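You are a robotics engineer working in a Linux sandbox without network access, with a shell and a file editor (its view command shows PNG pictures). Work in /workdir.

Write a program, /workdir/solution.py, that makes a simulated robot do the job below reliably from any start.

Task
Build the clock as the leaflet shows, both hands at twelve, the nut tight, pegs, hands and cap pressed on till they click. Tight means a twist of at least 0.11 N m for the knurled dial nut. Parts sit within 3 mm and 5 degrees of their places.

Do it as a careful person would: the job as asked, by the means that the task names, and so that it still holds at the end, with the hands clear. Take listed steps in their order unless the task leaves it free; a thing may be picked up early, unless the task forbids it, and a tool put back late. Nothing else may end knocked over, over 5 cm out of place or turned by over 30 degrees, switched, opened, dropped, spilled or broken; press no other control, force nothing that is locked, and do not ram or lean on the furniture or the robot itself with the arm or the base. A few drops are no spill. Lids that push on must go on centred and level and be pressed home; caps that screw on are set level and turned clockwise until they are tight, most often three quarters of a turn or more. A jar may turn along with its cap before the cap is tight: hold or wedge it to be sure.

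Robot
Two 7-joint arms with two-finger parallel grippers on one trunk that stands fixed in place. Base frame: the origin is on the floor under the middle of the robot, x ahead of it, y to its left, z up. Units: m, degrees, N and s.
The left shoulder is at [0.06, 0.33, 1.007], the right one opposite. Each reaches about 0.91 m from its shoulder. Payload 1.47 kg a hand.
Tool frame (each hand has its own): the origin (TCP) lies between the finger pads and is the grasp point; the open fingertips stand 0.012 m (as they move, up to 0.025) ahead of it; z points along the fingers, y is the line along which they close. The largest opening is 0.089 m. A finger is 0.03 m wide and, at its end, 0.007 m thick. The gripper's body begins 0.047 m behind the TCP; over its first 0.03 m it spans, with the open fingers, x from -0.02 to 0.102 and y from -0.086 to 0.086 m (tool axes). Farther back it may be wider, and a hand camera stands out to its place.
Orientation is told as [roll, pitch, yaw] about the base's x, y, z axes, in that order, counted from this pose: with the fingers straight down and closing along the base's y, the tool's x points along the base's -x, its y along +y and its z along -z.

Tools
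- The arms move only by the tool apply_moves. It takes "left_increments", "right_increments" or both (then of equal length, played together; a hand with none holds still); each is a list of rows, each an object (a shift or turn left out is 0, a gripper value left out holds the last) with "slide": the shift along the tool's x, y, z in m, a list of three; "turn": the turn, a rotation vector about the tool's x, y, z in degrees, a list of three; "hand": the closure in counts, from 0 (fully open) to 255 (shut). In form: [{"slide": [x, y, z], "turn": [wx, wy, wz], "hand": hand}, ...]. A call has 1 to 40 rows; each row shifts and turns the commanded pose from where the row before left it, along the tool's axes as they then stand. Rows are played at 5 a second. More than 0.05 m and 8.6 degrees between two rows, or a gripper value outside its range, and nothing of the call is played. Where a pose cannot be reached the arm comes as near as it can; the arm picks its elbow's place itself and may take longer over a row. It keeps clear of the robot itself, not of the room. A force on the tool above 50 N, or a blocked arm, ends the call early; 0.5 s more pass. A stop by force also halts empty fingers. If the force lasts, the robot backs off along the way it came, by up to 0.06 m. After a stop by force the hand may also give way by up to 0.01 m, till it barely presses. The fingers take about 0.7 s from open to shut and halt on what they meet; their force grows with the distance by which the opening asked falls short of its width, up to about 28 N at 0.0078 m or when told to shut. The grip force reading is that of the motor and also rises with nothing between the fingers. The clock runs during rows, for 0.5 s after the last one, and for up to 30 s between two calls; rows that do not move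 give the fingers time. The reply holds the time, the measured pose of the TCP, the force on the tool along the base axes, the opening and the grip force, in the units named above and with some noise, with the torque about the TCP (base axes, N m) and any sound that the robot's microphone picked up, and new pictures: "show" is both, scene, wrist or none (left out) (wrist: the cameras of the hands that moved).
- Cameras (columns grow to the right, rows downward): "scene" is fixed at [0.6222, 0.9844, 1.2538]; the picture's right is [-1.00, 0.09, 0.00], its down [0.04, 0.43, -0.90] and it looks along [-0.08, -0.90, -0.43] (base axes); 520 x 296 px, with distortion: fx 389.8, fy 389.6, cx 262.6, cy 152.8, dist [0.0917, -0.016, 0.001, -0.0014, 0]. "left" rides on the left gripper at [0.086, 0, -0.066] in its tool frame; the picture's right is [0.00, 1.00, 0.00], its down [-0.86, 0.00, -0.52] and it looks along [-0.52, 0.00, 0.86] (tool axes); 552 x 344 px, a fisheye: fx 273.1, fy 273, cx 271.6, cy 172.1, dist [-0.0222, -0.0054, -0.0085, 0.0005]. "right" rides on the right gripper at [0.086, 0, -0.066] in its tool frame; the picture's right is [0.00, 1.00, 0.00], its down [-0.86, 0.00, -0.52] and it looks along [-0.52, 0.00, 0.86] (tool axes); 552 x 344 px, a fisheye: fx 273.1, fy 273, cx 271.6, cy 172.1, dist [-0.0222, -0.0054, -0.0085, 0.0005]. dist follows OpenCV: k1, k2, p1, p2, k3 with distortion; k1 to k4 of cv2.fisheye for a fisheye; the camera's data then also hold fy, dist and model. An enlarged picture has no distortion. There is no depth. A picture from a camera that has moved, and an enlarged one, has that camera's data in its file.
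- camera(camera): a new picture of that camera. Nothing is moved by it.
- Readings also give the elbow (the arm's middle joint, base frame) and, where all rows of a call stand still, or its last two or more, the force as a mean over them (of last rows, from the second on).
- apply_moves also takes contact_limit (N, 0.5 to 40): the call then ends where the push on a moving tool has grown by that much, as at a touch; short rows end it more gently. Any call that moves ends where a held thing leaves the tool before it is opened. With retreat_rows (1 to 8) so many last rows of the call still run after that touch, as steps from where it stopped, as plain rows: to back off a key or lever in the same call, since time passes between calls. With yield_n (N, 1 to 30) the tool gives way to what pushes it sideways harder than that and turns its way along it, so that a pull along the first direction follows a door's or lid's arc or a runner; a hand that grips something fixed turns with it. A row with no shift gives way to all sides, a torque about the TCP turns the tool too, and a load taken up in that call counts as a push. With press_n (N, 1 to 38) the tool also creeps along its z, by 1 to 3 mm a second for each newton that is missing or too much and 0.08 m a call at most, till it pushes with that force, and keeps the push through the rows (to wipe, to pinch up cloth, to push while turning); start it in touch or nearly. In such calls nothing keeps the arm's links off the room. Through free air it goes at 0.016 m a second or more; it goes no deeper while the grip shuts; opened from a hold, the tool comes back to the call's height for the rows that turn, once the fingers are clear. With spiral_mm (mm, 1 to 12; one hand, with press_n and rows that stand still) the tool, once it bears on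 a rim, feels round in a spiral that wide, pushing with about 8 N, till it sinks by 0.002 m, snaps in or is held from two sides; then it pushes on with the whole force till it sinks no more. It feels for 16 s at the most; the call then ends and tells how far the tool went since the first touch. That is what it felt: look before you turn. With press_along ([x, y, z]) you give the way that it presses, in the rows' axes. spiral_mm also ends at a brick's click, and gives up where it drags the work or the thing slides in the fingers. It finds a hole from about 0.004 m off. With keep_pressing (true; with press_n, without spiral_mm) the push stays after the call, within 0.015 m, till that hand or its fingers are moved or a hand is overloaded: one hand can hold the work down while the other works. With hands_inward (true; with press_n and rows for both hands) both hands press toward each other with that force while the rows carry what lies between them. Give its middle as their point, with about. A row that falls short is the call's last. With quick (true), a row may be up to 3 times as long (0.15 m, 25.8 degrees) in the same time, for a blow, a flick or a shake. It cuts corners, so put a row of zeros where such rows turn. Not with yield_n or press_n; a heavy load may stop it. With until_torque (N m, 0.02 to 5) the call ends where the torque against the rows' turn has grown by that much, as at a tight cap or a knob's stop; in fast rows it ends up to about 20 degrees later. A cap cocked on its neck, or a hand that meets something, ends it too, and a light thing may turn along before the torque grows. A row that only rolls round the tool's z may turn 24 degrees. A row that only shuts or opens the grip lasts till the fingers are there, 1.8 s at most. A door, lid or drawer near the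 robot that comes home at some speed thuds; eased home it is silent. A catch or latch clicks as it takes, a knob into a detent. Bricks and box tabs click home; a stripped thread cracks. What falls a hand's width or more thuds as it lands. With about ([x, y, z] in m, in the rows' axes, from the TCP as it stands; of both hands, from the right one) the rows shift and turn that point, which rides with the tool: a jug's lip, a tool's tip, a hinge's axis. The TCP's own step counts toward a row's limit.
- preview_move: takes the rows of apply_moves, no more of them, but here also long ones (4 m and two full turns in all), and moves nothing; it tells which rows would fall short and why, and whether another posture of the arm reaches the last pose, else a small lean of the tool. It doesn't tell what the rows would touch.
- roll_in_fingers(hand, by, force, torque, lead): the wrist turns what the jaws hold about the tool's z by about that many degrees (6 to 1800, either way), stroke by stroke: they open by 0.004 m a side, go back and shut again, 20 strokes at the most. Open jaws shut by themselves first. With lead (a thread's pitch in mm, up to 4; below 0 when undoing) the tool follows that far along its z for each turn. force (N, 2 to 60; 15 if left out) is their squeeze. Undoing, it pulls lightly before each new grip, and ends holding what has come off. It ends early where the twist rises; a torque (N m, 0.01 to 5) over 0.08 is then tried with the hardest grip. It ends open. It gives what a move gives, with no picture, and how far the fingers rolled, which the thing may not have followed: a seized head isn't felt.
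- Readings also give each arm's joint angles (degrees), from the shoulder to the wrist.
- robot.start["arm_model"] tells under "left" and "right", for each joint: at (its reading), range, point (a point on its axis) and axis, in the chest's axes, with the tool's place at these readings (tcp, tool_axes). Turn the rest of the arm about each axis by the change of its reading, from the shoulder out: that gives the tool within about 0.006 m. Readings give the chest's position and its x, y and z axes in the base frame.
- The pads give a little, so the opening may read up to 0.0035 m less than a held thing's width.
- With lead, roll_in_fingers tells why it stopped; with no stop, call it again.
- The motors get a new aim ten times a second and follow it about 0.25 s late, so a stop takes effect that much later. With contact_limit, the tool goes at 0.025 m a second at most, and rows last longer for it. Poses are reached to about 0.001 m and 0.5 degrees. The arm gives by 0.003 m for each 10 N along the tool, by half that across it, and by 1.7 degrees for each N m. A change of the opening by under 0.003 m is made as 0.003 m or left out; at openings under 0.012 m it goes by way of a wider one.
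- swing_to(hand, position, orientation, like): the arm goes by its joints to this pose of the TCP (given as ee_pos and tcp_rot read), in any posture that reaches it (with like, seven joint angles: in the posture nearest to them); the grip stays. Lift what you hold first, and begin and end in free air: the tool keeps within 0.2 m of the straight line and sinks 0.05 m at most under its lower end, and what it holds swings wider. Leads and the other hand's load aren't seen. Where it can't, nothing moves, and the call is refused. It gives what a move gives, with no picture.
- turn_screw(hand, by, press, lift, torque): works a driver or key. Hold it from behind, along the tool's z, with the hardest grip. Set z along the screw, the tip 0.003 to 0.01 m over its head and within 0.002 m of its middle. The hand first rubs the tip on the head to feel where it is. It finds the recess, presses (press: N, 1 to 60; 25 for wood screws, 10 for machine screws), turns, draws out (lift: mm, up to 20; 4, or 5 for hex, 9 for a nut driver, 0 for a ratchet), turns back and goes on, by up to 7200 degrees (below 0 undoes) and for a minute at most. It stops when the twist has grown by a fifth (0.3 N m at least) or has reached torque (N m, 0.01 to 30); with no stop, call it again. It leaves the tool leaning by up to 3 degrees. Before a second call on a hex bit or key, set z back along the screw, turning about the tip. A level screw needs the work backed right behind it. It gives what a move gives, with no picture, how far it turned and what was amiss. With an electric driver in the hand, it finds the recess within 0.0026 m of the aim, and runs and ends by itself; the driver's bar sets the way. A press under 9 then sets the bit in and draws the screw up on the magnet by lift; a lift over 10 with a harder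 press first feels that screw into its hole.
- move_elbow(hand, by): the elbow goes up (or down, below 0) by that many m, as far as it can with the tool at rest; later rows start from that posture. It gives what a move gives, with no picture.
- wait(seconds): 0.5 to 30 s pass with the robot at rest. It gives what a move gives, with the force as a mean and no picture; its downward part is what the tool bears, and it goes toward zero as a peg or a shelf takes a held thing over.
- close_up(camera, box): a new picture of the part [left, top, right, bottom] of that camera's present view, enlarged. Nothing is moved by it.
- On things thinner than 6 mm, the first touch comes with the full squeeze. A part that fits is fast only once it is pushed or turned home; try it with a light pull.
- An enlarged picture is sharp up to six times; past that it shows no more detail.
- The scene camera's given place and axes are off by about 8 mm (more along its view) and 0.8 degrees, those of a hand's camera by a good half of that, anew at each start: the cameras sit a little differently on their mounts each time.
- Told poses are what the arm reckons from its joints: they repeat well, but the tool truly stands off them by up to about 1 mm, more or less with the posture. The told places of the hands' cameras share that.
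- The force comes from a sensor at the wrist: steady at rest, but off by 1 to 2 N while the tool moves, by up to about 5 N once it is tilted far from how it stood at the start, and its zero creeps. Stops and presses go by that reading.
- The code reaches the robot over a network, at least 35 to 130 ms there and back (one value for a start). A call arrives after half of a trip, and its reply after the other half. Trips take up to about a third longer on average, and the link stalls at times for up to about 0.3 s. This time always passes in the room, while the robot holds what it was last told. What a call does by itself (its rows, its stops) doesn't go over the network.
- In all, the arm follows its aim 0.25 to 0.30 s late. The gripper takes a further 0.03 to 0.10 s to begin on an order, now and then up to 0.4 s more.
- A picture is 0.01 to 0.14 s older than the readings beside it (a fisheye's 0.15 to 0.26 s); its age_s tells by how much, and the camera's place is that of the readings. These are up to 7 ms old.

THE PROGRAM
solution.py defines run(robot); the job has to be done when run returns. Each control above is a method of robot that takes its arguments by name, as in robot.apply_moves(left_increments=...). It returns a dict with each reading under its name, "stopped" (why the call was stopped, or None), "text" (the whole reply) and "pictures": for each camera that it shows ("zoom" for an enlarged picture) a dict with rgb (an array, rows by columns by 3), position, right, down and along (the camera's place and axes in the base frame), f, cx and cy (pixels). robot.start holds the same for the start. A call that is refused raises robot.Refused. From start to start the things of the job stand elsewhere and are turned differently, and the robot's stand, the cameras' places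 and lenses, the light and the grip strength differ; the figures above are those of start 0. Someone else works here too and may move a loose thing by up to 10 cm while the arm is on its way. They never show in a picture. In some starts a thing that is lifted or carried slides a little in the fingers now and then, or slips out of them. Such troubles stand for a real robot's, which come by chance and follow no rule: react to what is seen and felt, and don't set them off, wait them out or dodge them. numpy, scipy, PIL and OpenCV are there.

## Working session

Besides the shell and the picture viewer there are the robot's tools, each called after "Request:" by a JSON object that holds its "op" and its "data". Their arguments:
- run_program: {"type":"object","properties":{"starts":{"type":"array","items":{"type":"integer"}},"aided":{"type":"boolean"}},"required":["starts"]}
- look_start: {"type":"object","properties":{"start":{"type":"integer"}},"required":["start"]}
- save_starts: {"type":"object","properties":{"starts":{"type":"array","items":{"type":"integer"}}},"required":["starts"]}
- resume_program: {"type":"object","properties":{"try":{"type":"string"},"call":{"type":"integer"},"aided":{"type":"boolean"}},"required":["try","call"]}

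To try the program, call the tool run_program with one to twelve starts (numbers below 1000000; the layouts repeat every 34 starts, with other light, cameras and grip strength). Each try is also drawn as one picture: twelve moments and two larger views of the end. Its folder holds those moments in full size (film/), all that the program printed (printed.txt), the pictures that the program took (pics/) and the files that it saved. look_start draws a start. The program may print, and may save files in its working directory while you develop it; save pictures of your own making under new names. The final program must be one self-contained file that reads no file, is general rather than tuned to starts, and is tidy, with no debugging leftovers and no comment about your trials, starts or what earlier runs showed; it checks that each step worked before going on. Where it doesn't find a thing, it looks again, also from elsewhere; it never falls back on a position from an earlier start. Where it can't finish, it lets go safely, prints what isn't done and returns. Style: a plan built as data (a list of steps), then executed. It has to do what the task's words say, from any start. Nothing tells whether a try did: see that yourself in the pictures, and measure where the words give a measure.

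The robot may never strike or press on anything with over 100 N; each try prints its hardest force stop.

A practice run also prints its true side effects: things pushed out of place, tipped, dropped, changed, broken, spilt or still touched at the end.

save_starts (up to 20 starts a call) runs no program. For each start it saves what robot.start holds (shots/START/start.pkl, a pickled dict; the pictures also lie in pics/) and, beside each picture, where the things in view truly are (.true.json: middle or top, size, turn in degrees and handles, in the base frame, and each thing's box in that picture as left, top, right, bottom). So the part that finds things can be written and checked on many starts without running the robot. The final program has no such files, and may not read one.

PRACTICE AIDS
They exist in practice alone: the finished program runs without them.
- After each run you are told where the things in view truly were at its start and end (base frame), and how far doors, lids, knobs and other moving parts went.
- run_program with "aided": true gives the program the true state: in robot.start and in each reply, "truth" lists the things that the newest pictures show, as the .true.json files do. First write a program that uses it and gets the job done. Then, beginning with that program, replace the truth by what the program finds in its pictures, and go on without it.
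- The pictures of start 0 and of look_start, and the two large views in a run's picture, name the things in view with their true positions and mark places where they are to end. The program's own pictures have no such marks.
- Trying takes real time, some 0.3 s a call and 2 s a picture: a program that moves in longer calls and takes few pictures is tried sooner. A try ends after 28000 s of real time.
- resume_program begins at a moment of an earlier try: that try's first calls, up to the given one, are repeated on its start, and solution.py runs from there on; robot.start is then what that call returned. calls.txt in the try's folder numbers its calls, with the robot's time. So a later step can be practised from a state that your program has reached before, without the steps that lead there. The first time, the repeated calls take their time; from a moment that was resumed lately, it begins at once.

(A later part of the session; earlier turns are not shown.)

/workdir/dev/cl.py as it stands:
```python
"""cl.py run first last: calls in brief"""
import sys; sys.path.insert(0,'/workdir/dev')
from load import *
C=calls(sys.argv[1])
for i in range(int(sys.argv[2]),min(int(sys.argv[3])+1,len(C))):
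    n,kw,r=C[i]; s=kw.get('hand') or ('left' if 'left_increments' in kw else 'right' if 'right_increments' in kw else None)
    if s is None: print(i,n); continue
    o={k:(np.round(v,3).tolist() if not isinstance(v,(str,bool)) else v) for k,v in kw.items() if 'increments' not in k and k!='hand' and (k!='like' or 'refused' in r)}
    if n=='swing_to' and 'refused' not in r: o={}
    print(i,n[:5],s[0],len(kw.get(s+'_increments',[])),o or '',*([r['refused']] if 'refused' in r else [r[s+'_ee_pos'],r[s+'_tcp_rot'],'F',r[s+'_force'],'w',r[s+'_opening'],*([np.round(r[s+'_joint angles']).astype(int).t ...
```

Request:
{"op": "run_program", "data": {"starts": [86,87,102,103,104,105,106,107]}}

```text
start 86: the program ran to its end; ended at 3349 s after 2621 calls; force stops 0; side effects: none; picture: runs/054_start86/film.png
truly, at the start (base frame, m): clock case middle [0.653, 0.027, 0.767], turned -87.0 degrees; clock movement middle [0.538, 0.245, 0.785], turned -85.0 degrees; printed clock dial middle [0.684, 0.344, 0.795], turned -85.0 degrees; rubber washer middle [0.518, 0.34, 0.766], turned -85.0 degrees; brass washer middle [0.511, 0.42, 0.765], turned -85.0 degrees; teal hour peg middle [0.508, -0.224, 0.762], turned 39.0 degrees; teal hour peg middle [0.516, -0.288, 0.762], turned 120.0 degrees; orange hour peg middle [0.588, -0.221, 0.762], turned 25.0 degrees; teal hour peg middle [0.592, -0.135, 0.769], turned -91.0 degrees; teal hour peg middle [0.533, -0.113, 0.762], turned 51.0 degrees; orange hour peg middle [0.625, -0.103, 0.763], turned -47.0 degrees; teal hour peg middle [0.591, -0.188, 0.769], turned -91.0 degrees; teal hour peg middle [0.578, -0.282, 0.762], turned -74.0 degrees; orange hour peg middle [0.672, -0.338, 0.762], turned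 5.0 degrees; teal hour peg middle [0.65, -0.189, 0.769], turned -91.0 degrees; teal hour peg middle [0.634, -0.222, 0.762], turned 57.0 degrees
truly, at the end (base frame, m): clock case middle [0.653, 0.027, 0.767], turned -87.0 degrees; clock movement middle [0.638, 0.026, 0.786], turned -87.0 degrees; printed clock dial middle [0.633, 0.026, 0.777], turned -87.0 degrees; rubber washer middle [0.558, 0.448, 0.756], turned -3.0 degrees; brass washer middle [0.517, 0.408, 0.763], turned -106.0 degrees; teal hour peg middle [0.508, -0.223, 0.762], turned 39.0 degrees; teal hour peg middle [0.516, -0.288, 0.762], turned 120.0 degrees; orange hour peg middle [0.588, -0.221, 0.762], turned 25.0 degrees; teal hour peg middle [0.592, -0.134, 0.769], turned -91.0 degrees; teal hour peg middle [0.533, -0.113, 0.762], turned 51.0 degrees; orange hour peg middle [0.625, -0.103, 0.763], turned -47.0 degrees; teal hour peg middle [0.591, -0.188, 0.769], turned -91.0 degrees; teal hour peg middle [0.578, -0.282, 0.762], turned -74.0 degrees; orange hour peg middle [0.672, -0.338, 0.762], turned 5.0 degrees; teal hour peg middle [0.649, -0.189, 0.769], turned -90.0 degrees; teal hour peg middle [0.634, -0.222, 0.762], turned 57.0 degrees
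  trouble: DROPPED
  trouble: stopped in row 3 (left hand): the held thing left the tool; the commanded pose is now the measured one
  trouble: no rubber washer is found
  trouble: stopped in row 6 (left hand): the held thing left the tool; the commanded pose is now the measured one
  trouble: DROPPED
  trouble: stopped in row 6 (left hand): the held thing left the tool; the commanded pose is now the measured one
  trouble: the part does not sit in its place
  trouble: stopped in row 5 (left hand): the held thing left the tool; the commanded pose is now the measured one
FAILED 4 put the rubber washer on the shaft
  trouble: DROPPED
  trouble: no brass washer is found
  trouble: no brass washer is found
  trouble: no brass washer is found
  trouble: no brass washer is found
  trouble: no brass washer is found
  trouble: no brass washer is found
FAILED 18 put the brass washer on the shaft
  trouble: DROPPED
  trouble: DROPPED
  trouble: DROPPED
  trouble: DROPPED
  trouble: the cap does not come to lie so that it can be taken
  trouble: the cap has not clicked
  trouble: the cap has not clicked
  trouble: the cap has not clicked
  trouble: the cap has not clicked
  trouble: the cap has not clicked
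FAILED 22 press the cap on

start 87: the program ran to its end; ended at 1470 s after 994 calls; force stops 0; side effects: none; picture: runs/054_start87/film.png
truly, at the start (base frame, m): clock case middle [0.694, 0.12, 0.757], turned -83.0 degrees; clock movement middle [0.569, 0.393, 0.773], turned -95.0 degrees; printed clock dial middle [0.711, 0.457, 0.782], turned -95.0 degrees; rubber washer middle [0.566, 0.479, 0.756], turned -95.0 degrees; brass washer middle [0.572, 0.549, 0.756], turned -95.0 degrees; teal hour peg middle [0.585, -0.208, 0.753], turned 82.0 degrees; teal hour peg middle [0.591, -0.249, 0.753], turned 92.0 degrees; orange hour peg middle [0.686, -0.191, 0.753], turned 121.0 degrees; teal hour peg middle [0.645, -0.032, 0.758], turned -87.0 degrees; teal hour peg middle [0.592, -0.07, 0.76], turned -86.0 degrees; orange hour peg middle [0.707, -0.009, 0.747], turned -120.0 degrees; teal hour peg middle [0.648, -0.114, 0.76], turned -86.0 degrees; teal hour peg middle [0.645, -0.242, 0.753], turned 93.0 degrees; orange hour peg middle [0.748, -0.259, 0.753], turned 123.0 degrees; teal hour peg middle [0.7, -0.11, 0.76], turned -86.0 degrees; teal hour peg middle [0.703, -0.157, 0.76], turned -86.0 degrees
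truly, at the end (base frame, m): clock case middle [0.695, 0.12, 0.757], turned -83.0 degrees; clock movement middle [0.682, 0.119, 0.774], turned -83.0 degrees; printed clock dial middle [0.676, 0.118, 0.767], turned -82.0 degrees; rubber washer middle [0.677, 0.118, 0.764], turned -130.0 degrees; brass washer middle [0.676, 0.118, 0.769], turned -165.0 degrees; teal hour peg middle [0.585, -0.208, 0.753], turned 82.0 degrees; teal hour peg middle [0.591, -0.249, 0.753], turned 92.0 degrees; orange hour peg middle [0.686, -0.191, 0.753], turned 121.0 degrees; teal hour peg middle [0.645, -0.032, 0.758], turned -87.0 degrees; teal hour peg middle [0.592, -0.07, 0.76], turned -86.0 degrees; orange hour peg middle [0.707, -0.009, 0.747], turned -120.0 degrees; teal hour peg middle [0.648, -0.114, 0.76], turned -86.0 degrees; teal hour peg middle [0.645, -0.242, 0.753], turned 93.0 degrees; orange hour peg middle [0.748, -0.259, 0.753], turned 123.0 degrees; teal hour peg middle [0.7, -0.11, 0.76], turned -86.0 degrees; teal hour peg middle [0.703, -0.157, 0.76], turned -86.0 degrees
  trouble: DROPPED
  trouble: DROPPED
  trouble: stopped in row 22 (left hand): the held thing left the tool; the commanded pose is now the measured one
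  trouble: DROPPED
  trouble: DROPPED
  trouble: the hour hand has moved
  trouble: DROPPED
  trouble: DROPPED
  trouble: DROPPED
  trouble: the cap has moved
  trouble: the cap has not clicked
  trouble: the cap has not clicked
  trouble: the cap has not clicked
  trouble: the cap has not clicked
  trouble: the cap has not clicked
FAILED 22 press the cap on

start 102: the program ran to its end; ended at 3579 s after 2650 calls; force stops 0; side effects: none; picture: runs/054_start102/film.png
truly, at the start (base frame, m): clock case middle [0.693, 0.034, 0.76], turned -89.0 degrees; clock movement middle [0.548, 0.281, 0.776], turned -90.0 degrees; printed clock dial middle [0.684, 0.358, 0.785], turned -90.0 degrees; rubber washer middle [0.537, 0.366, 0.759], turned -90.0 degrees; brass washer middle [0.537, 0.438, 0.759], turned -90.0 degrees; teal hour peg middle [0.505, -0.272, 0.75], turned -152.0 degrees; teal hour peg middle [0.547, -0.298, 0.76], turned -145.0 degrees; orange hour peg middle [0.627, -0.226, 0.762], turned -87.0 degrees; teal hour peg middle [0.622, -0.131, 0.762], turned -87.0 degrees; teal hour peg middle [0.588, -0.113, 0.756], turned -77.0 degrees; orange hour peg middle [0.693, -0.076, 0.75], turned -32.0 degrees; teal hour peg middle [0.603, -0.165, 0.756], turned -175.0 degrees; teal hour peg middle [0.63, -0.273, 0.762], turned -87.0 degrees; orange hour peg middle [0.645, -0.324, 0.756], turned -108.0 degrees; teal hour peg middle [0.692, -0.162, 0.756], turned 34.0 degrees; teal hour peg middle [0.68, -0.223, 0.762], turned -87.0 degrees
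truly, at the end (base frame, m): clock case middle [0.695, 0.034, 0.76], turned -89.0 degrees; clock movement middle [0.683, 0.033, 0.779], turned -90.0 degrees; printed clock dial middle [0.677, 0.033, 0.77], turned -89.0 degrees; rubber washer middle [0.525, 0.398, 0.751], turned 113.0 degrees; brass washer middle [0.677, 0.034, 0.772], turned -72.0 degrees; teal hour peg middle [0.505, -0.272, 0.75], turned -152.0 degrees; teal hour peg middle [0.546, -0.298, 0.761], turned -144.0 degrees; orange hour peg middle [0.627, -0.227, 0.762], turned -87.0 degrees; teal hour peg middle [0.622, -0.132, 0.762], turned -87.0 degrees; teal hour peg middle [0.587, -0.114, 0.756], turned -77.0 degrees; orange hour peg middle [0.693, -0.076, 0.75], turned -32.0 degrees; teal hour peg middle [0.602, -0.166, 0.756], turned -175.0 degrees; teal hour peg middle [0.629, -0.274, 0.762], turned -87.0 degrees; orange hour peg middle [0.645, -0.325, 0.756], turned -108.0 degrees; teal hour peg middle [0.692, -0.163, 0.756], turned 34.0 degrees; teal hour peg middle [0.678, -0.224, 0.762], turned -82.0 degrees
  trouble: DROPPED
  trouble: DROPPED
  trouble: the part does not sit in its place
  trouble: the part does not sit in its place
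  trouble: the part does not sit in its place
  trouble: stopped in row 4 (left hand): the held thing left the tool; the commanded pose is now the measured one
  trouble: the part does not sit in its place
  trouble: the part does not sit in its place
FAILED 4 put the rubber washer on the shaft
  trouble: DROPPED
  trouble: the brass washer is not in the fingers
  trouble: the brass washer is not in the fingers
  trouble: the brass washer is not in the fingers
  trouble: the fingers hold more than the brass washer
  trouble: the brass washer is not in the fingers
  trouble: DROPPED
  trouble: DROPPED
  trouble: the hour hand does not come to lie so that it can be taken
  trouble: the hour hand does not come to lie so that it can be taken
  trouble: the hour hand does not come to lie so that it can be taken
  trouble: the hour hand does not come to lie so that it can be taken
  trouble: the hour hand does not come to lie so that it can be taken
  trouble: the hour hand does not come to lie so that it can be taken
FAILED 20 press the hour hand on at twelve
  trouble: DROPPED
  trouble: DROPPED
  trouble: the cap does not come to lie so that it can be taken
  trouble: stopped in row 4 (left hand): the arm was blocked; the commanded pose is now the measured one
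  trouble: stopped in row 4 (left hand): the arm was blocked; the commanded pose is now the measured one
  trouble: stopped in row 4 (left hand): the arm was blocked; the commanded pose is now the measured one
  trouble: stopped in row 4 (left hand): the arm was blocked; the commanded pose is now the measured one
  trouble: stopped in row 4 (left hand): the arm was blocked; the commanded pose is now the measured one
FAILED 22 press the cap on

start 103: the program ran to its end; ended at 3424 s after 2636 calls; force stops 0; side effects: none; picture: runs/054_start103/film.png
truly, at the start (base frame, m): clock case middle [0.644, -0.043, 0.757], turned -79.0 degrees; clock movement middle [0.49, 0.237, 0.773], turned -89.0 degrees; printed clock dial middle [0.625, 0.315, 0.782], turned -89.0 degrees; rubber washer middle [0.478, 0.322, 0.757], turned -89.0 degrees; brass washer middle [0.476, 0.393, 0.756], turned -89.0 degrees; teal hour peg middle [0.552, -0.304, 0.753], turned -37.0 degrees; teal hour peg middle [0.582, -0.394, 0.753], turned 147.0 degrees; orange hour peg middle [0.61, -0.311, 0.753], turned 50.0 degrees; teal hour peg middle [0.609, -0.209, 0.76], turned -83.0 degrees; teal hour peg middle [0.56, -0.16, 0.748], turned 130.0 degrees; orange hour peg middle [0.667, -0.152, 0.748], turned 39.0 degrees; teal hour peg middle [0.615, -0.256, 0.76], turned -83.0 degrees; teal hour peg middle [0.626, -0.406, 0.753], turned -97.0 degrees; orange hour peg middle [0.728, -0.349, 0.753], turned 3.0 degrees; teal hour peg middle [0.641, -0.244, 0.753], turned -12.0 degrees; teal hour peg middle [0.705, -0.307, 0.753], turned 117.0 degrees
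truly, at the end (base frame, m): clock case middle [0.645, -0.042, 0.757], turned -80.0 degrees; clock movement middle [0.633, -0.045, 0.776], turned -80.0 degrees; printed clock dial middle [0.627, -0.046, 0.767], turned -79.0 degrees; rubber washer middle [0.483, 0.307, 0.753], turned 77.0 degrees; brass washer middle [0.627, -0.046, 0.77], turned 39.0 degrees; teal hour peg middle [0.553, -0.303, 0.753], turned -37.0 degrees; teal hour peg middle [0.583, -0.393, 0.753], turned 147.0 degrees; orange hour peg middle [0.611, -0.311, 0.753], turned 50.0 degrees; teal hour peg middle [0.61, -0.209, 0.76], turned -83.0 degrees; teal hour peg middle [0.56, -0.16, 0.748], turned 130.0 degrees; orange hour peg middle [0.667, -0.152, 0.748], turned 39.0 degrees; teal hour peg middle [0.616, -0.256, 0.76], turned -83.0 degrees; teal hour peg middle [0.627, -0.406, 0.753], turned -97.0 degrees; orange hour peg middle [0.728, -0.349, 0.753], turned 3.0 degrees; teal hour peg middle [0.642, -0.244, 0.753], turned -12.0 degrees; teal hour peg middle [0.706, -0.306, 0.753], turned 117.0 degrees
  trouble: DROPPED
  trouble: DROPPED
  trouble: no rubber washer is found
  trouble: no rubber washer is found
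  trouble: no rubber washer is found
  trouble: no rubber washer is found
  trouble: no rubber washer is found
  trouble: no rubber washer is found
FAILED 4 put the rubber washer on the shaft
  trouble: DROPPED
  trouble: DROPPED
  trouble: DROPPED
  trouble: the hour hand has moved
  trouble: DROPPED
  trouble: DROPPED
  trouble: the cap does not come to lie so that it can be taken
  trouble: stopped in row 4 (right hand): the arm was blocked; the commanded pose is now the measured one

start 104: the program ran to its end; ended at 2526 s after 1815 calls; force stops 1, the hardest at 50 N; side effects: none; picture: runs/054_start104/film.png
truly, at the start (base frame, m): clock case middle [0.649, 0.151, 0.761], turned -83.0 degrees; clock movement middle [0.489, 0.358, 0.778], turned -85.0 degrees; printed clock dial middle [0.629, 0.455, 0.788], turned -85.0 degrees; rubber washer middle [0.469, 0.45, 0.76], turned -85.0 degrees; brass washer middle [0.462, 0.527, 0.76], turned -85.0 degrees; teal hour peg middle [0.572, -0.168, 0.756], turned 84.0 degrees; teal hour peg middle [0.54, -0.227, 0.756], turned 20.0 degrees; orange hour peg middle [0.605, -0.151, 0.763], turned -83.0 degrees; teal hour peg middle [0.581, -0.026, 0.756], turned -44.0 degrees; teal hour peg middle [0.481, 0.007, 0.75], turned 163.0 degrees; orange hour peg middle [0.649, -0.007, 0.757], turned -26.0 degrees; teal hour peg middle [0.593, -0.089, 0.756], turned -31.0 degrees; teal hour peg middle [0.62, -0.23, 0.756], turned -21.0 degrees; orange hour peg middle [0.668, -0.223, 0.756], turned -29.0 degrees; teal hour peg middle [0.655, -0.093, 0.763], turned -83.0 degrees; teal hour peg middle [0.645, -0.152, 0.756], turned -14.0 degrees
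truly, at the end (base frame, m): clock case middle [0.65, 0.151, 0.761], turned -82.0 degrees; clock movement middle [0.636, 0.149, 0.779], turned -83.0 degrees; printed clock dial middle [0.629, 0.148, 0.771], turned -83.0 degrees; rubber washer middle [0.63, 0.148, 0.768], turned 162.0 degrees; brass washer middle [0.629, 0.148, 0.774], turned -166.0 degrees; teal hour peg middle [0.573, -0.168, 0.756], turned 85.0 degrees; teal hour peg middle [0.542, -0.227, 0.756], turned 20.0 degrees; orange hour peg middle [0.607, -0.151, 0.763], turned -83.0 degrees; teal hour peg middle [0.582, -0.026, 0.756], turned -44.0 degrees; teal hour peg middle [0.481, 0.007, 0.75], turned 163.0 degrees; orange hour peg middle [0.651, -0.006, 0.757], turned -22.0 degrees; teal hour peg middle [0.594, -0.089, 0.756], turned -31.0 degrees; teal hour peg middle [0.622, -0.23, 0.756], turned -21.0 degrees; orange hour peg middle [0.67, -0.223, 0.756], turned -29.0 degrees; teal hour peg middle [0.657, -0.092, 0.763], turned -83.0 degrees; teal hour peg middle [0.647, -0.152, 0.756], turned -14.0 degrees
  trouble: DROPPED
  trouble: DROPPED
  trouble: DROPPED
  trouble: the brass washer is not in the fingers
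  trouble: the brass washer is not in the fingers
  trouble: stopped in row 3 (left hand): the force on the tool passed its limit at 50 N (the readings are from after the stop); the commanded pose is now the measured one
  trouble: stopped (left hand): the held thing left the tool; the commanded pose is now the measured one
  trouble: the nut has moved
  trouble: DROPPED
  trouble: the nut is not in the fingers
  trouble: the hour hand is not in the fingers
  trouble: DROPPED
  trouble: the hour hand does not come to lie so that it can be taken
  trouble: something is in the way of the hour hand
  trouble: the hour hand is not in the fingers
  trouble: the hour hand does not come to lie so that it can be taken
  trouble: the hour hand does not come to lie so that it can be taken
FAILED 20 press the hour hand on at twelve
  trouble: DROPPED
  trouble: DROPPED

start 105: the program ran to its end; ended at 1660 s after 1222 calls; force stops 0; side effects: none; picture: runs/054_start105/film.png
truly, at the start (base frame, m): clock case middle [0.73, -0.095, 0.766], turned -98.0 degrees; clock movement middle [0.661, 0.161, 0.782], turned -92.0 degrees; printed clock dial middle [0.801, 0.232, 0.791], turned -92.0 degrees; rubber washer middle [0.653, 0.247, 0.765], turned -92.0 degrees; brass washer middle [0.656, 0.318, 0.765], turned -92.0 degrees; teal hour peg middle [0.553, -0.354, 0.768], turned -95.0 degrees; teal hour peg middle [0.56, -0.417, 0.761], turned -159.0 degrees; orange hour peg middle [0.605, -0.359, 0.768], turned -95.0 degrees; teal hour peg middle [0.638, -0.258, 0.761], turned 49.0 degrees; teal hour peg middle [0.597, -0.237, 0.762], turned -43.0 degrees; orange hour peg middle [0.687, -0.273, 0.761], turned 9.0 degrees; teal hour peg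 middle [0.609, -0.311, 0.768], turned -95.0 degrees; teal hour peg middle [0.628, -0.393, 0.761], turned -58.0 degrees; orange hour peg middle [0.698, -0.435, 0.761], turned 22.0 degrees; teal hour peg middle [0.661, -0.316, 0.768], turned -95.0 degrees; teal hour peg middle [0.657, -0.364, 0.768], turned -95.0 degrees
truly, at the end (base frame, m): clock case middle [0.731, -0.093, 0.766], turned -98.0 degrees; clock movement middle [0.718, -0.091, 0.783], turned -98.0 degrees; printed clock dial middle [0.711, -0.091, 0.775], turned -98.0 degrees; rubber washer middle [0.712, -0.09, 0.772], turned -122.0 degrees; brass washer middle [0.712, -0.09, 0.778], turned -99.0 degrees; teal hour peg middle [0.553, -0.354, 0.768], turned -95.0 degrees; teal hour peg middle [0.561, -0.417, 0.762], turned -159.0 degrees; orange hour peg middle [0.605, -0.359, 0.768], turned -95.0 degrees; teal hour peg middle [0.638, -0.258, 0.762], turned 49.0 degrees; teal hour peg middle [0.597, -0.237, 0.762], turned -43.0 degrees; orange hour peg middle [0.687, -0.273, 0.762], turned 9.0 degrees; teal hour peg middle [0.609, -0.311, 0.768], turned -95.0 degrees; teal hour peg middle [0.629, -0.393, 0.762], turned -58.0 degrees; orange hour peg middle [0.699, -0.435, 0.762], turned 22.0 degrees; teal hour peg middle [0.661, -0.316, 0.768], turned -95.0 degrees; teal hour peg middle [0.657, -0.364, 0.768], turned -95.0 degrees
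  trouble: DROPPED
  trouble: DROPPED
  trouble: DROPPED
  trouble: stopped in row 2 (left hand): the held thing left the tool; the commanded pose is now the measured one
  trouble: the brass washer is not in the fingers
  trouble: stopped in row 2 (left hand): the held thing left the tool; the commanded pose is now the measured one
  trouble: the brass washer is not in the fingers
  trouble: the brass washer is not in the fingers
  trouble: DROPPED
  trouble: the nut is not in the fingers
  trouble: the nut is not in the fingers
  trouble: DROPPED
  trouble: DROPPED
  trouble: DROPPED

start 106: the program ran to its end; ended at 2873 s after 2101 calls; force stops 0; side effects: none; picture: runs/054_start106/film.png
truly, at the start (base frame, m): clock case middle [0.75, -0.085, 0.765], turned -95.0 degrees; clock movement middle [0.644, 0.166, 0.782], turned -90.0 degrees; printed clock dial middle [0.788, 0.247, 0.791], turned -90.0 degrees; rubber washer middle [0.632, 0.256, 0.764], turned -90.0 degrees; brass washer middle [0.632, 0.331, 0.764], turned -90.0 degrees; teal hour peg middle [0.582, -0.357, 0.768], turned -95.0 degrees; teal hour peg middle [0.582, -0.384, 0.761], turned -22.0 degrees; orange hour peg middle [0.632, -0.337, 0.761], turned -74.0 degrees; teal hour peg middle [0.631, -0.209, 0.755], turned 9.0 degrees; teal hour peg middle [0.573, -0.188, 0.755], turned -51.0 degrees; orange hour peg middle [0.677, -0.259, 0.761], turned -33.0 degrees; teal hour peg middle [0.665, -0.285, 0.761], turned -39.0 degrees; teal hour peg middle [0.609, -0.399, 0.761], turned -73.0 degrees; orange hour peg middle [0.681, -0.431, 0.761], turned 10.0 degrees; teal hour peg middle [0.718, -0.302, 0.761], turned -105.0 degrees; teal hour peg middle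 [0.691, -0.366, 0.768], turned -95.0 degrees
truly, at the end (base frame, m): clock case middle [0.75, -0.085, 0.765], turned -95.0 degrees; clock movement middle [0.736, -0.083, 0.783], turned -95.0 degrees; printed clock dial middle [0.729, -0.083, 0.775], turned -95.0 degrees; rubber washer middle [0.73, -0.082, 0.772], turned -54.0 degrees; brass washer middle [0.729, -0.082, 0.778], turned -138.0 degrees; teal hour peg middle [0.582, -0.359, 0.768], turned -95.0 degrees; teal hour peg middle [0.582, -0.386, 0.761], turned -22.0 degrees; orange hour peg middle [0.631, -0.339, 0.761], turned -75.0 degrees; teal hour peg middle [0.631, -0.209, 0.755], turned 9.0 degrees; teal hour peg middle [0.573, -0.188, 0.755], turned -51.0 degrees; orange hour peg middle [0.676, -0.261, 0.761], turned -33.0 degrees; teal hour peg middle [0.665, -0.287, 0.761], turned -39.0 degrees; teal hour peg middle [0.609, -0.401, 0.761], turned -72.0 degrees; orange hour peg middle [0.681, -0.433, 0.761], turned 10.0 degrees; teal hour peg middle [0.718, -0.303, 0.761], turned -104.0 degrees; teal hour peg middle [0.691, -0.368, 0.768], turned -97.0 degrees
  trouble: DROPPED
  trouble: DROPPED
  trouble: DROPPED
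  trouble: stopped in row 1 (left hand): the held thing left the tool; the commanded pose is now the measured one
  trouble: DROPPED
  trouble: the nut has moved
  trouble: the nut is not in the fingers
  trouble: DROPPED
  trouble: the hour hand does not come to lie so that it can be taken
  trouble: the hour hand does not come to lie so that it can be taken
  trouble: the hour hand does not come to lie so that it can be taken
  trouble: the hour hand does not come to lie so that it can be taken
  trouble: the hour hand does not come to lie so that it can be taken
  trouble: the hour hand does not come to lie so that it can be taken
FAILED 20 press the hour hand on at twelve
  trouble: DROPPED
  trouble: DROPPED
  trouble: the cap does not come to lie so that it can be taken
  trouble: the cap has not clicked
  trouble: the cap has not clicked
  trouble: the cap has not clicked
  trouble: the cap has not clicked
  trouble: the cap has not clicked
FAILED 22 press the cap on

start 107: the program ran to its end; ended at 4297 s after 3283 calls; force stops 0; side effects: none; picture: runs/054_start107/film.png
truly, at the start (base frame, m): clock case middle [0.66, -0.092, 0.76], turned -91.0 degrees; clock movement middle [0.58, 0.184, 0.777], turned -90.0 degrees; printed clock dial middle [0.723, 0.264, 0.786], turned -90.0 degrees; rubber washer middle [0.569, 0.274, 0.759], turned -90.0 degrees; brass washer middle [0.568, 0.348, 0.759], turned -90.0 degrees; teal hour peg middle [0.481, -0.321, 0.75], turned 129.0 degrees; teal hour peg middle [0.552, -0.377, 0.763], turned -91.0 degrees; orange hour peg middle [0.608, -0.329, 0.763], turned -91.0 degrees; teal hour peg middle [0.61, -0.23, 0.763], turned -91.0 degrees; teal hour peg middle [0.547, -0.196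, 0.757], turned -69.0 degrees; orange hour peg middle [0.665, -0.231, 0.763], turned -91.0 degrees; teal hour peg middle [0.609, -0.279, 0.763], turned -91.0 degrees; teal hour peg middle [0.582, -0.37, 0.756], turned -159.0 degrees; orange hour peg middle [0.633, -0.36, 0.756], turned 19.0 degrees; teal hour peg middle [0.642, -0.29, 0.756], turned -35.0 degrees; teal hour peg middle [0.662, -0.33, 0.763], turned -91.0 degrees
truly, at the end (base frame, m): clock case middle [0.663, -0.097, 0.76], turned -91.0 degrees; clock movement middle [0.65, -0.097, 0.78], turned -91.0 degrees; printed clock dial middle [0.644, -0.096, 0.77], turned -92.0 degrees; rubber washer middle [0.568, 0.284, 0.757], turned -98.0 degrees; brass washer middle [0.673, -0.114, 0.773], turned -90.0 degrees; teal hour peg middle [0.481, -0.321, 0.75], turned 129.0 degrees; teal hour peg middle [0.552, -0.377, 0.763], turned -91.0 degrees; orange hour peg middle [0.608, -0.329, 0.763], turned -91.0 degrees; teal hour peg middle [0.61, -0.23, 0.763], turned -91.0 degrees; teal hour peg middle [0.547, -0.195, 0.757], turned -67.0 degrees; orange hour peg middle [0.665, -0.231, 0.763], turned -91.0 degrees; teal hour peg middle [0.609, -0.279, 0.763], turned -91.0 degrees; teal hour peg middle [0.582, -0.372, 0.756], turned -91.0 degrees; orange hour peg middle [0.634, -0.358, 0.756], turned 47.0 degrees; teal hour peg middle [0.643, -0.292, 0.756], turned -61.0 degrees; teal hour peg middle [0.662, -0.33, 0.763], turned -93.0 degrees
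  trouble: DROPPED
  trouble: the movement does not go into place
  trouble: DROPPED
  trouble: no rubber washer is found
  trouble: no rubber washer is found
  trouble: no rubber washer is found
  trouble: no rubber washer is found
  trouble: no rubber washer is found
  trouble: no rubber washer is found
FAILED 4 put the rubber washer on the shaft
  trouble: DROPPED
  trouble: stopped (left hand): the held thing left the tool; the commanded pose is now the measured one
  trouble: the brass washer does not go into place
  trouble: the brass washer does not go into place
  trouble: the brass washer does not go into place
  trouble: the brass washer does not go into place
  trouble: the brass washer does not go into place
  trouble: stopped in row 10 (right hand): the held thing left the tool; the commanded pose is now the measured one
FAILED 18 put the brass washer on the shaft
  trouble: stopped in row 2 (right hand): the held thing left the tool; the commanded pose is now the measured one
  trouble: DROPPED
  trouble: DROPPED
  trouble: DROPPED
  trouble: DROPPED
```

```bash
cd /workdir; f(){ awk -v a="===== $2 " -v b="===== $3 " 'index($0,a){p=1} index($0,b){p=0} p' runs/054_start$1/log.txt | grep -v "  spot\|SAVED\|clock left\|clock right" | cut -c1-${W:-125}; }; f 86 4 5 | head -50; echo; f 102 4 5 | sed -n 6,32p
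```

```text
[151 178s] ===== 4 put the rubber washer on the shaft cpu 10
[163 193s] inspect rubber washer ([517.8, 339.7, 764.1], [0.0, -1.1, 0.8]) tilt 1 0.9 20.3
[166 197s] close [0.2, 0.1, 0.0] 1.0 w 27.2 cost 0.30 ([-13.2, 0.0, 23.1], [-151.9, 39.7, -61.2])
[171 204s] TROUBLE stopped in row 3 (left hand): the held thing left the tool; the commanded pose is now the measured one
[176 211s] REFUSED swing_to it found no way there; nothing moved
[177 213s] REFUSED swing_to it found no way there; nothing moved
[178 214s] REFUSED swing_to it found no way there; nothing moved
[241 292s] inspect rubber washer ([612.0, -13.6, 778.0], [0.2, 0.2, 2.1]) tilt 0 0.13 7.6
[269 326s] inspect rubber washer ([787.6, 308.0, 754.8], [-0.0, -0.1, -2.4]) tilt 0 0.11 9.9
[379 454s] inspect rubber washer ([779.0, 395.7, 756.1], [-0.1, -0.2, -0.7]) tilt 0 0.13 13.6
[397 474s] TROUBLE no rubber washer is found
[407 486s] sits ([0.0, 0.0, 0.0], [0.0, 0.0, 0.0]) 0.0 0.8
[485 585s] inspect rubber washer ([611.8, 6.9, 777.2], [0.1, 0.2, 0.6]) tilt 0 0.19 5.2
[513 619s] inspect rubber washer ([788.5, 306.8, 751.8], [0.1, -0.3, 1.6]) tilt 0 0.12 13.2
[535 646s] inspect rubber washer ([760.8, 429.4, 765.1], [0.1, -0.0, -1.2]) tilt 0 0.04 2.8
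[548 662s] inspect rubber washer ([597.9, -203.2, 751.0], [-0.1, 0.0, -1.8]) tilt 0 0.25 6.1
[575 694s] inspect rubber washer ([560.5, 447.2, 755.1], [-0.6, 0.1, 0.2]) tilt 1 1.0 37.1
[578 699s] close [0.5, 0.3, 0.0] 1.0 w 27.2 cost 0.00 ([-14.9, 0.0, 22.6], [155.3, 17.3, 76.0])
[583 706s] picked [0.1, 0.0, 1.8] w 26.4 [0.4 1.4 0.9] 5.8
[584 708s] TROUBLE stopped in row 6 (left hand): the held thing left the tool; the commanded pose is now the measured one
[595 723s] sits ([0.0, 0.0, 0.0], [0.0, 0.0, 0.0]) 0.0 0.4
[600 730s] TROUBLE DROPPED
[611 743s] sits ([0.0, 0.0, 0.0], [0.0, 0.0, 0.0]) 0.0 0.7
[635 771s] inspect rubber washer ([560.7, 446.9, 754.8], [0.6, 0.3, 0.3]) tilt 1 1.0 37.1
[638 775s] close [0.0, 0.0, 0.0] 1.0 w 27.2 cost 0.15 ([-14.9, 0.0, 22.6], [-160.2, 2.5, -78.7])
[642 782s] picked [0.0, 0.5, 1.7] w 26.1 [ 1.1  0.3 -0.1] 4.7
[643 783s] TROUBLE stopped in row 6 (left hand): the held thing left the tool; the commanded pose is now the measured one
[654 798s] sits ([0.0, 0.0, 0.0], [0.0, 0.0, 0.0]) 0.0 0.6
[659 805s] shaft [-0.4, -0.2, 0.0] 0.55
[665 816s] feel [0.0, 0.0, 0.0] [-0.5, 0.6, -0.5] through 10.2
[672 824s] sits ([0.0, 0.0, 0.0], [0.0, 0.0, 0.0]) 0.0 0.6
[672 824s] TROUBLE the part does not sit in its place
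[679 830s] sits ([0.0, 0.0, 0.0], [0.0, 0.0, 0.0]) 0.0 0.7
[690 843s] inspect rubber washer ([559.7, 447.1, 755.1], [0.4, -0.1, 0.9]) tilt 0 0.95 36.6
[693 847s] close [0.2, -0.1, 0.0] 1.0 w 27.2 cost 0.15 ([-14.9, 0.0, 22.6], [148.0, 36.1, 71.9])
[696 852s] TROUBLE stopped in row 5 (left hand): the held thing left the tool; the commanded pose is now the measured one

[185 216s] TROUBLE DROPPED
[202 233s] inspect rubber washer ([529.5, 398.9, 749.2], [-0.4, 0.4, 0.1]) tilt 1 1.0 28.8
[205 238s] close [0.0, -0.4, 0.0] 1.0 w 24.2 cost 0.20 ([-14.6, 0.0, 22.7], [151.4, 10.6, 88.2])
[210 246s] picked [-0.4, 0.6, 1.6] w 23.5 [0.  1.1 4.1] 3.2
[211 247s] weight [0.2 0.1 1.8]
[216 253s] shaft [-0.7, -0.9, 0.0] 0.68
[221 263s] feel [0.0, 0.0, 0.0] [-0.5, 0.1, -0.8] through 9.1
[228 271s] sits ([0.0, 0.0, 0.0], [0.0, 0.0, 0.0]) 0.0 0.2
[228 271s] TROUBLE the part does not sit in its place
[235 277s] sits ([0.0, 0.0, 0.0], [0.0, 0.0, 0.0]) 0.0 0.4
[246 290s] inspect rubber washer ([529.3, 399.4, 749.2], [-0.1, -0.4, 0.3]) tilt 0 1.0 28.5
[249 294s] close [0.2, -0.4, 0.0] 1.0 w 24.2 cost 0.20 ([-14.6, 0.0, 22.7], [152.3, 10.6, 87.2])
[254 302s] picked [0.4, 0.6, 1.8] w 23.1 [0.3 1.  2.1] 2.9
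[255 304s] weight [-0.1  0.6  0.5]
[260 311s] shaft [-0.7, -1.1, 0.0] 0.66
[266 322s] feel [0.0, 0.0, 0.0] [-0.1, 0.2, 0.9] through 9.1
[273 330s] sits ([0.0, 0.0, 0.0], [0.0, 0.0, 0.0]) 0.0 0.3
[273 330s] TROUBLE the part does not sit in its place
[280 336s] sits ([0.0, 0.0, 0.0], [0.0, 0.0, 0.0]) 0.0 0.3
[291 350s] inspect rubber washer ([528.6, 398.8, 749.2], [0.1, -0.1, 0.7]) tilt 0 1.0 28.5
[294 355s] close [0.0, -0.7, 0.0] 1.0 w 24.2 cost 0.20 ([-14.6, 0.0, 22.7], [152.5, 10.3, 87.9])
[299 363s] picked [0.5, -0.7, 2.0] w 23.1 [ 0.6 -0.5  1.7] 3.8
[300 365s] weight [-0.1  0.2  0.2]
[305 370s] shaft [-0.6, -0.7, 0.0] 0.68
[308 378s] feel [0.0, 0.0, 0.0] [-1.2, 0.4, -0.6] through 9.1
[315 386s] sits ([0.0, 0.0, 0.0], [0.0, 0.0, 0.0]) 0.0 0.3
[315 386s] TROUBLE the part does not sit in its place
```

```bash
cd /workdir; cat dev/pick.py; python dev/pick.py 4 330 054/103:4:over:1 054/103:4:inspect:1 054/107:4:over:1 054/107:4:inspect:1 054/86:18:over:1 054/86:18:inspect:1 054/102:4:close:1 054/102:4:shaft:0 054/102:4:shaft:1 054/86:4:close:1 054/86:4:close:3 054/86:4:shaft:0
```

```text
"""pick.py cols size run:step:word[:index] ... -> v/a.png"""
import sys,re; sys.path.insert(0,'/workdir/dev')
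from load import *
ims=[]
for a in sys.argv[3:]:
    run,step,word,*ix=a.split(':'); d=rundir(run.replace('/','_start'))
    marks=[(int(m.group(2)),int(m.group(1))) for m in re.finditer(r'\[(\d+) \d+s\] ===== (\d+)',open(d+'/log.txt').read())]+[(99,10**6)]
    j=[k for k,_ in marks].index(int(step)); lo,hi=marks[j][1],marks[j+1][1]
    fs=[f for f in sorted(glob.glob(d+'/d[0-9]*%s.jpg'%word)) if lo<int(os.path.basename(f)[1:5])<=hi]
    f=fs[int(ix[0]) if ix else 0]
    im=cv2.imread(f)[:,:,::-1].copy(); cv2.putText(im,run+' '+os.path.basename(f)[1:-4],(4,22),0,0.8,(255,255,0),2); ims.append(im)
grid(ims,int(sys.argv[1]),'/workdir/v/a.png',int(sys.argv[2]))
```

View /workdir/v/a.png

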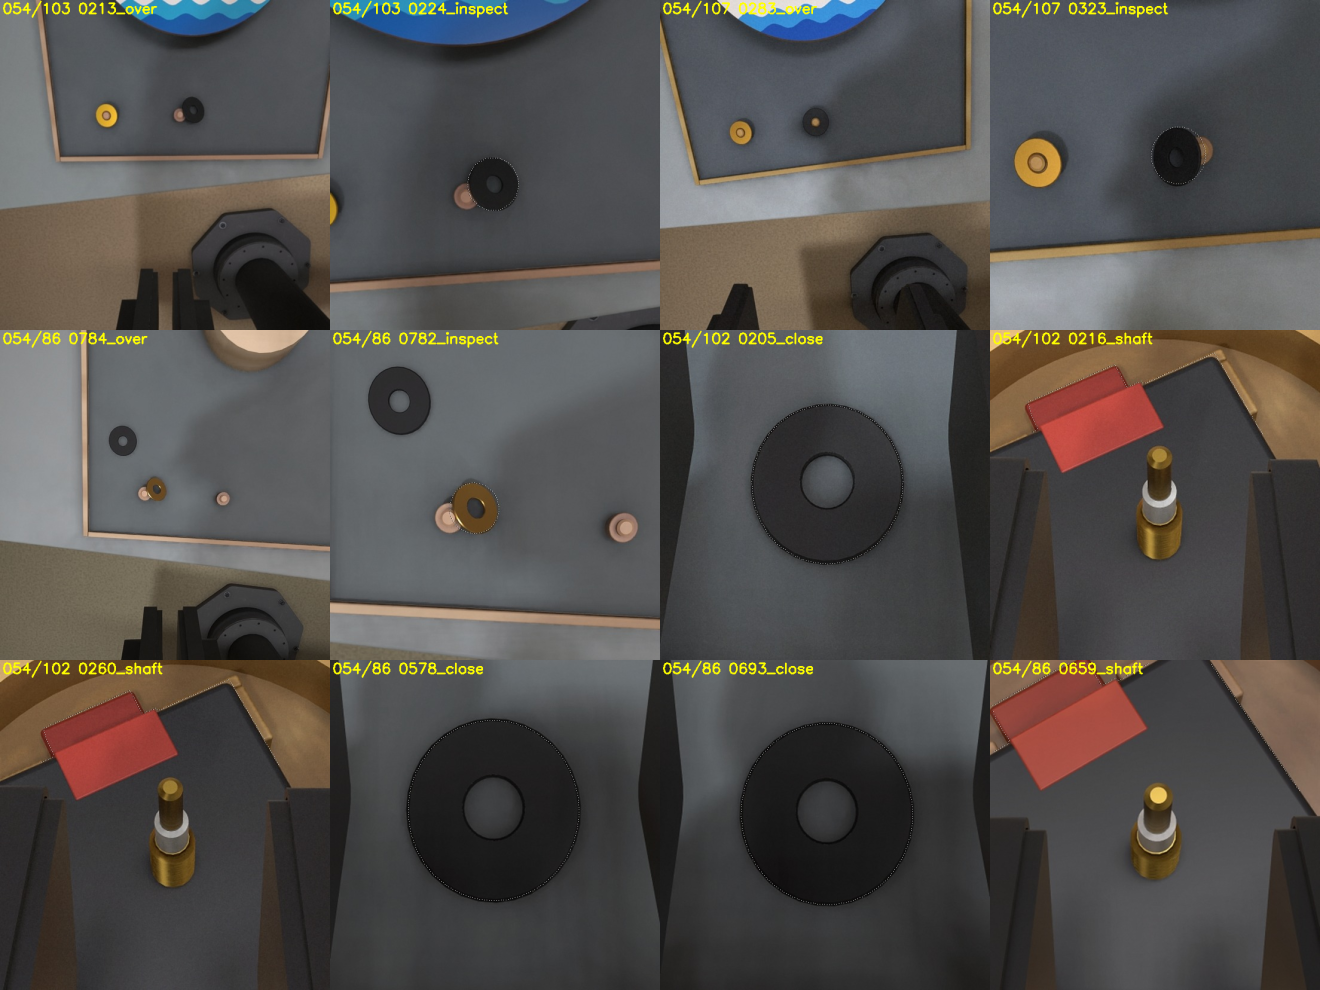

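```bash
cd /workdir; python dev/cl.py 054_start86 167 173 | cut -c1-330; for d in runs/046* runs/047* runs/053* runs/054*; do echo -n "${d: -11} "; awk '/===== 4 /{p=1} /===== 5 /{p=0} p' $d/log.txt | grep -m3 "close\|picked\|weight\|TROUBLE" | sed 's/^\[[0-9]* [0-9]*s\] //; s/close .* w \([0-9.]*\) cost \([0-9.]*\).*/W\1 c\2/' | cut -c1-70 | tr '\n' ' '; echo; done
```

```text
167 apply l 5  [0.5122, 0.3425, 0.8075] [0.1, 44.9, 151.5] F [0.3, -0.6, -0.6] w 0.036 
168 apply l 2  [0.5122, 0.3425, 0.8077] [0.0, 45.0, 151.5] F [0.4, -0.7, -0.6] w 0.036 
169 apply l 2  [0.5124, 0.3433, 0.8088] [0.0, 44.9, 151.0] F [0.6, -0.5, -0.9] w 0.036 
170 apply l 8 {'contact_limit': 3} [0.5115, 0.343, 0.7886] [0.1, 45.0, 151.5] F [0.5, -0.5, -0.8] w 0.036 
171 apply l 5  [0.5116, 0.3432, 0.7887] [0.0, 45.0, 151.5] F [0.5, -0.6, -0.7] w 0.0243 stopped in row 3 (left hand): the held thing left 
172 apply l 2  [0.5115, 0.343, 0.7887] [0.0, 45.0, 151.5] F [0.6, -0.7, -0.8] w 0.0243 
173 apply r 2  [0.4593, -0.481, 1.0071] [0.0, 25.1, 179.8] F [0.3, 0.4, 0.0] w 0.0297 
046_start34 W24.1 c0.00 picked [0.7, 0.4, -0.1] w 22.4 [0.1 0.2 0.3] 0.7 weight [-0.1 -0.1 -0.1] 
046_start35 W24.1 c0.60 picked [0.5, 0.0, 0.3] w 23.9 [0.8 1.8 2.9] 8.5 weight [ 0.2 -0.5  0.2] 
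046_start36 W26.2 c0.60 picked [0.0, -0.4, -0.1] w 24.9 [ 0.6 -3.7  2.1] 2.6 weight [0.  0.  0.4] 
046_start38 W25.4 c0.00 picked [0.1, -0.1, -0.7] w 23.2 [-0.7  0.3  0.1] 1.1 weight [0.2 0.2 0. ] 
046_start39 W25.2 c0.00 picked [0.2, -0.5, -0.3] w 21.2 [ 0.7  0.9 -0.2] 1.0 weight [-0.3 -0.1 -0.1] 
046_start44 W24.7 c0.00 picked [0.0, -0.1, -0.2] w 23.9 [ 0.  -1.  -0.6] 2.3 weight [0.  0.1 0. ] 
046_start45 W26.1 c0.00 picked [0.5, 0.7, 0.5] w 22.1 [-0.1 -0.5  0.3] 0.4 weight [-0.3  0.   0. ] 
046_start48 W24.1 c0.00 picked [-0.6, 0.1, 0.8] w 22.3 [ 0.8 -0.2  1.1] 0.5 weight [-0.4  0.3 -0.2] 
046_start49 W23.6 c0.00 picked [-0.7, -0.2, -0.4] w 22.7 [-0.2 -0.5  0.4] 2.8 weight [-0.1  0.   0.1] 
046_start50 W26.3 c0.00 picked [-0.2, 0.1, 1.0] w 24.0 [ 0.1 -0.1  0.4] 0.9 weight [-0.3 -0.1  0.2] 
046_start52 W27.3 c0.40 picked [-0.6, 0.9, -0.9] w 25.2 [ 1.1 -0.4  0.1] 1.1 weight [ 0.2 -0.2 -0.1] 
046_start53 W24.1 c0.00 picked [-0.4, 0.2, 0.3] w 23.6 [0.2 0.2 0. ] 4.0 weight [-0.2  0.2  0.1] 
047_start68 W24.2 c0.00 picked [0.4, 0.1, 0.4] w 22.3 [ 0.3 -0.3  0. ] 0.8 weight [0.1 0.  0. ] 
047_start69 W24.2 c0.60 picked [0.0, 1.2, -0.1] w 24.1 [-0.2  1.  -0.3] 6.1 weight [0.  0.6 0.1] 
047_start70 W26.3 c0.60 picked [0.1, 0.2, 0.3] w 24.8 [-0.6 -1.  -0.7] 2.4 weight [ 0.   0.1 -0.1] 
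047_start71 W24.1 c0.00 picked [0.2, -0.4, 0.2] w 20.3 [ 0.3  0.5 -0.5] 0.9 weight [ 0.   0.1 -0.6] 
047_start72 W25.4 c0.00 picked [-0.1, 0.3, -0.2] w 23.2 [-1.4  0.8 -1.3] 0.2 weight [-0.2  0.3 -0.3] 
047_start73 W25.2 c0.00 picked [0.2, 0.2, 0.5] w 22.4 [ 0.7 -0.4  0.2] 1.1 weight [ 0.1 -0.1  0.3] 
053_start74 W26.6 c0.00 picked [0.0, 0.0, -0.1] w 24.4 [ 0.2 -0.6 -0.4] 1.2 weight [0.7 0.1 0.4] 
053_start75 W23.5 c0.00 picked [-0.1, -0.6, -0.2] w 21.9 [ 0.  -0.7  0.6] 0.3 weight [0.3 0.2 0.5] 
053_start76 W24.7 c0.00 picked [-0.2, 0.2, 0.0] w 22.4 [ 0.7 -0.4  0.1] 0.6 weight [ 0.3 -0.1  0.4] 
053_start77 W25.1 c0.00 picked [0.2, -0.8, 0.6] w 23.2 [0.6 0.  0.4] 0.2 weight [0.3 0.1 0. ] 
053_start78 W24.5 c0.00 picked [0.1, -0.6, 0.8] w 24.0 [-1.2  0.1 -1.4] 3.9 weight [0.1 0.  0.1] 
053_start79 W26.1 c0.00 picked [-0.5, -1.2, -0.4] w 22.4 [ 0.  -0.8  0. ] 0.9 weight [ 0.  -0.1  0. ] 
053_start80 W24.4 c0.00 picked [-0.5, -0.1, 0.7] w 22.3 [-0.4  0.4  0.1] 0.5 weight [0.1 0.  0. ] 
053_start81 W24.7 c0.45 picked [0.3, -0.5, 0.7] w 24.1 [0.3 0.5 0.5] 4.1 weight [ 0.5 -0.2  0.4] 
053_start82 W24.2 c0.00 picked [0.0, -0.5, -0.3] w 22.4 [0.4 1.6 0.9] 1.1 weight [ 0.1 -0.2  0. ] 
053_start83 W23.6 c0.00 picked [0.2, 0.5, -0.3] w 22.9 [ 0.3  1.  -0.1] 3.4 weight [0.3 0.2 0.3] 
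053_start84 W26.2 c0.00 picked [-0.5, -0.1, -0.8] w 24.1 [0.2 0.2 0. ] 1.2 weight [0.1 0.1 0. ] 
053_start85 W26.3 c0.00 picked [-0.4, -0.2, 1.0] w 24.5 [0.4 0.9 0.1] 0.6 weight [0.3 0.1 0. ] 
54_start102 W24.2 c0.00 picked [0.2, -0.2, -0.4] w 22.4 [ 0.3 -0.1  0.1] 0.5 weight [0.3 0.2 0. ] 
54_start103 W24.1 c0.45 picked [-0.3, -0.1, 0.0] w 23.8 [0.1 0.  0.6] 3.7 weight [ 0.3 -0.5  1.4] 
54_start104 W26.3 c0.45 picked [0.1, -0.2, -0.4] w 24.0 [ 0.5 -1.   0.9] 0.9 weight [-0.2 -0.1  0. ] 
54_start105 W24.5 c0.00 picked [-0.4, -0.7, -0.1] w 22.4 [0.3 0.1 0. ] 0.9 weight [-0.3  0.   0. ] 
54_start106 W25.5 c0.00 picked [0.2, 0.1, 0.1] w 23.2 [-1.4 -1.5  1. ] 0.4 weight [-0.2 -0.3 -0.2] 
54_start107 W25.2 c0.00 picked [-0.3, 0.1, -0.3] w 22.0 [ 0.1 -0.1  1. ] 0.2 weight [-0.2 -0.3  0.5] 
054_start86 W27.2 c0.30 TROUBLE stopped in row 3 (left hand): the held thing left the tool; th TROUBLE no rubber washer is found 
054_start87 W24.2 c0.00 picked [-0.1, 0.0, 0.5] w 22.3 [-0.4  0.  -0.6] 0.7 weight [-0.1  0.2 -0.2] 
```

```bash
cd /workdir; cat dev/x16.py; cat runs/050_start72/log.txt | cut -c1-140 | head -40
```

```text
def run(robot):
    B, first = restore(robot)
    part = BrassWasher(B.mm)
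    arm, pose, things = B.find(part); free = pose.p + [0.0, -0.04, 0]; moved = False
    for tilt, push, back in [(60, 3, -2), (60, 3, -2), (60, 3, -2), (60, 3, 0), (60, 3, -4), (52, 3, -2), (52, 3, -4), (52, 3, 0), (45, 3, -2), (60, 0, -2), (60, 0, -3), (52, 0, -2), (64, 0, -2), (64, 3, -4), (64, 3, 0), (35, 3, -2)]:
      try:
        B.look_from(arm, pose.p, 0.2); v = arm.view(pose.p, 0.05)
        pose = Pose(np.r_[part.sightings([v], B.on_table(arm, pose.p), 0.03, [(pose.p[2] - arm.clock.p[2]) / B.mm], 1)[0][0].p[:2], pose.p[2]])
        w = part.width * part.mm
        gs = [Grip(part, pose, pinch(pose.p - 3 * MM * UP, arm.bearing(pose.p) + t, tilt, w, back * MM), w, 4.5 * MM, abs(t) / 100) for t in range(-90, 91, 15)]
        g = gs[6] if moved else best_grip(arm, gs, things, 0.0); tool = g.tool(pose)
        B.travel(arm, tool + 0.02 * UP, opening=g.opening); arm.settle(tool + 0.012 * UP, 0.4 * MM, 3)
        h = arm.lower(tool, 3, 3 * MM); z0 = arm.pose.p[2]
        if push: arm.shift(arm.give(push), step=MM)
        off = (arm.pose.p - tool.p) @ unit(tool.R[:, 2] * [1, 1, 0])
        arm.jaws(0); f2 = arm.force; z1 = arm.pose.p[2]; w1 = arm.opening; s = arm.squeeze
        with suppress(Trouble): arm.rise(0.012)
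        print(tilt, push, back, 'off %.1f' % (off * 1000), mm3(pose.p[:2]), 'h %.1f' % (h * 1000), f2[2], 'dz %.1f w %.1f %.1f' % ((z1 - z0) * 1000, (w1 - w) * 1000, (arm.opening - w) * 1000), arm.squeeze)
        show(arm.hand_view(g.held.p, 0.025), [], 'hand')
        if arm.opening > 0.015:
            pose = Pose(free); tool = g.tool(pose); moved = True
            arm.rise(0.02); arm.move(tool + 0.03 * UP, step=0.01); arm.lower(tool, 3, 3 * MM)
        B.release(arm)
      except Exception as e:
        print(tilt, push, repr(e)[:80]); succeeds(REC, B.recover); succeeds(REC, B.recover)
[12 401s] inspect brass washer ([607.0, 333.3, 754.0], [-0.2, 0.5, 0.5]) tilt 1 1.0 30.3
```

```bash
cd /workdir; python dev/pick.py 4 330 053/74:4:shaft 053/79:4:shaft 053/78:4:shaft 047/71:4:shaft 054/104:4:shaft:-1 054/105:4:shaft:-1 054/106:4:shaft:-1 054/87:4:shaft:-1; f(){ awk -v a="===== $2 " -v b="===== $3 " 'index($0,a){p=1} index($0,b){p=0} p' runs/054_start$1/log.txt | grep -v "  spot\|SAVED\|clock left\|clock right" | cut -c1-${W:-125}; }; for s in 104 105 106 87; do f $s 4 5 | sed -n 7,10p; done
```

```text
[198 236s] inspect rubber washer ([457.4, 436.5, 750.5], [1.1, -1.1, 0.1]) tilt 2 0.54 33.1
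[201 241s] close [0.2, 0.0, 0.0] 0.97 w 26.3 cost 0.60 ([-14.9, 0.0, 22.6], [111.4, 84.8, 52.0])
[205 248s] picked [0.6, -0.7, 0.5] w 24.4 [-0.4 -0.9  0.9] 0.3
[206 250s] weight [0.1 0.1 0.4]
[204 238s] inspect rubber washer ([631.5, 240.5, 756.6], [0.2, 0.5, -0.4]) tilt 1 0.99 23.5
[207 242s] close [0.1, 0.3, 0.0] 1.0 w 24.5 cost 0.00 ([-14.9, 0.0, 22.7], [-157.6, 11.6, -77.7])
[212 250s] picked [0.6, 0.3, 1.0] w 22.4 [0.5 0.1 0.3] 1.4
[213 252s] weight [ 0.  -0.2  0.1]
[196 233s] inspect rubber washer ([632.4, 272.0, 756.3], [-2.3, -0.3, -1.3]) tilt 2 0.62 29.1
[200 239s] close [-0.3, -0.4, 0.0] 0.98 w 25.5 cost 0.60 ([-14.9, 0.0, 22.6], [-121.4, 77.1, -56.8])
[205 247s] picked [0.1, -0.3, 0.6] w 23.2 [-1.4 -1.9  0. ] 0.4
[206 248s] weight [ 0.   0.1 -0.1]
[194 258s] inspect rubber washer ([580.1, 492.4, 746.8], [0.3, 0.8, -0.2]) tilt 1 0.95 18.6
[197 262s] close [0.0, -0.1, 0.0] 1.0 w 24.2 cost 0.15 ([-14.9, 0.0, 22.7], [144.1, 42.5, 71.3])
[200 268s] picked [-0.4, 0.1, 1.6] w 23.6 [-0.3  0.   1. ] 3.7
[201 270s] weight [ 0.3 -0.2  0.7]
```

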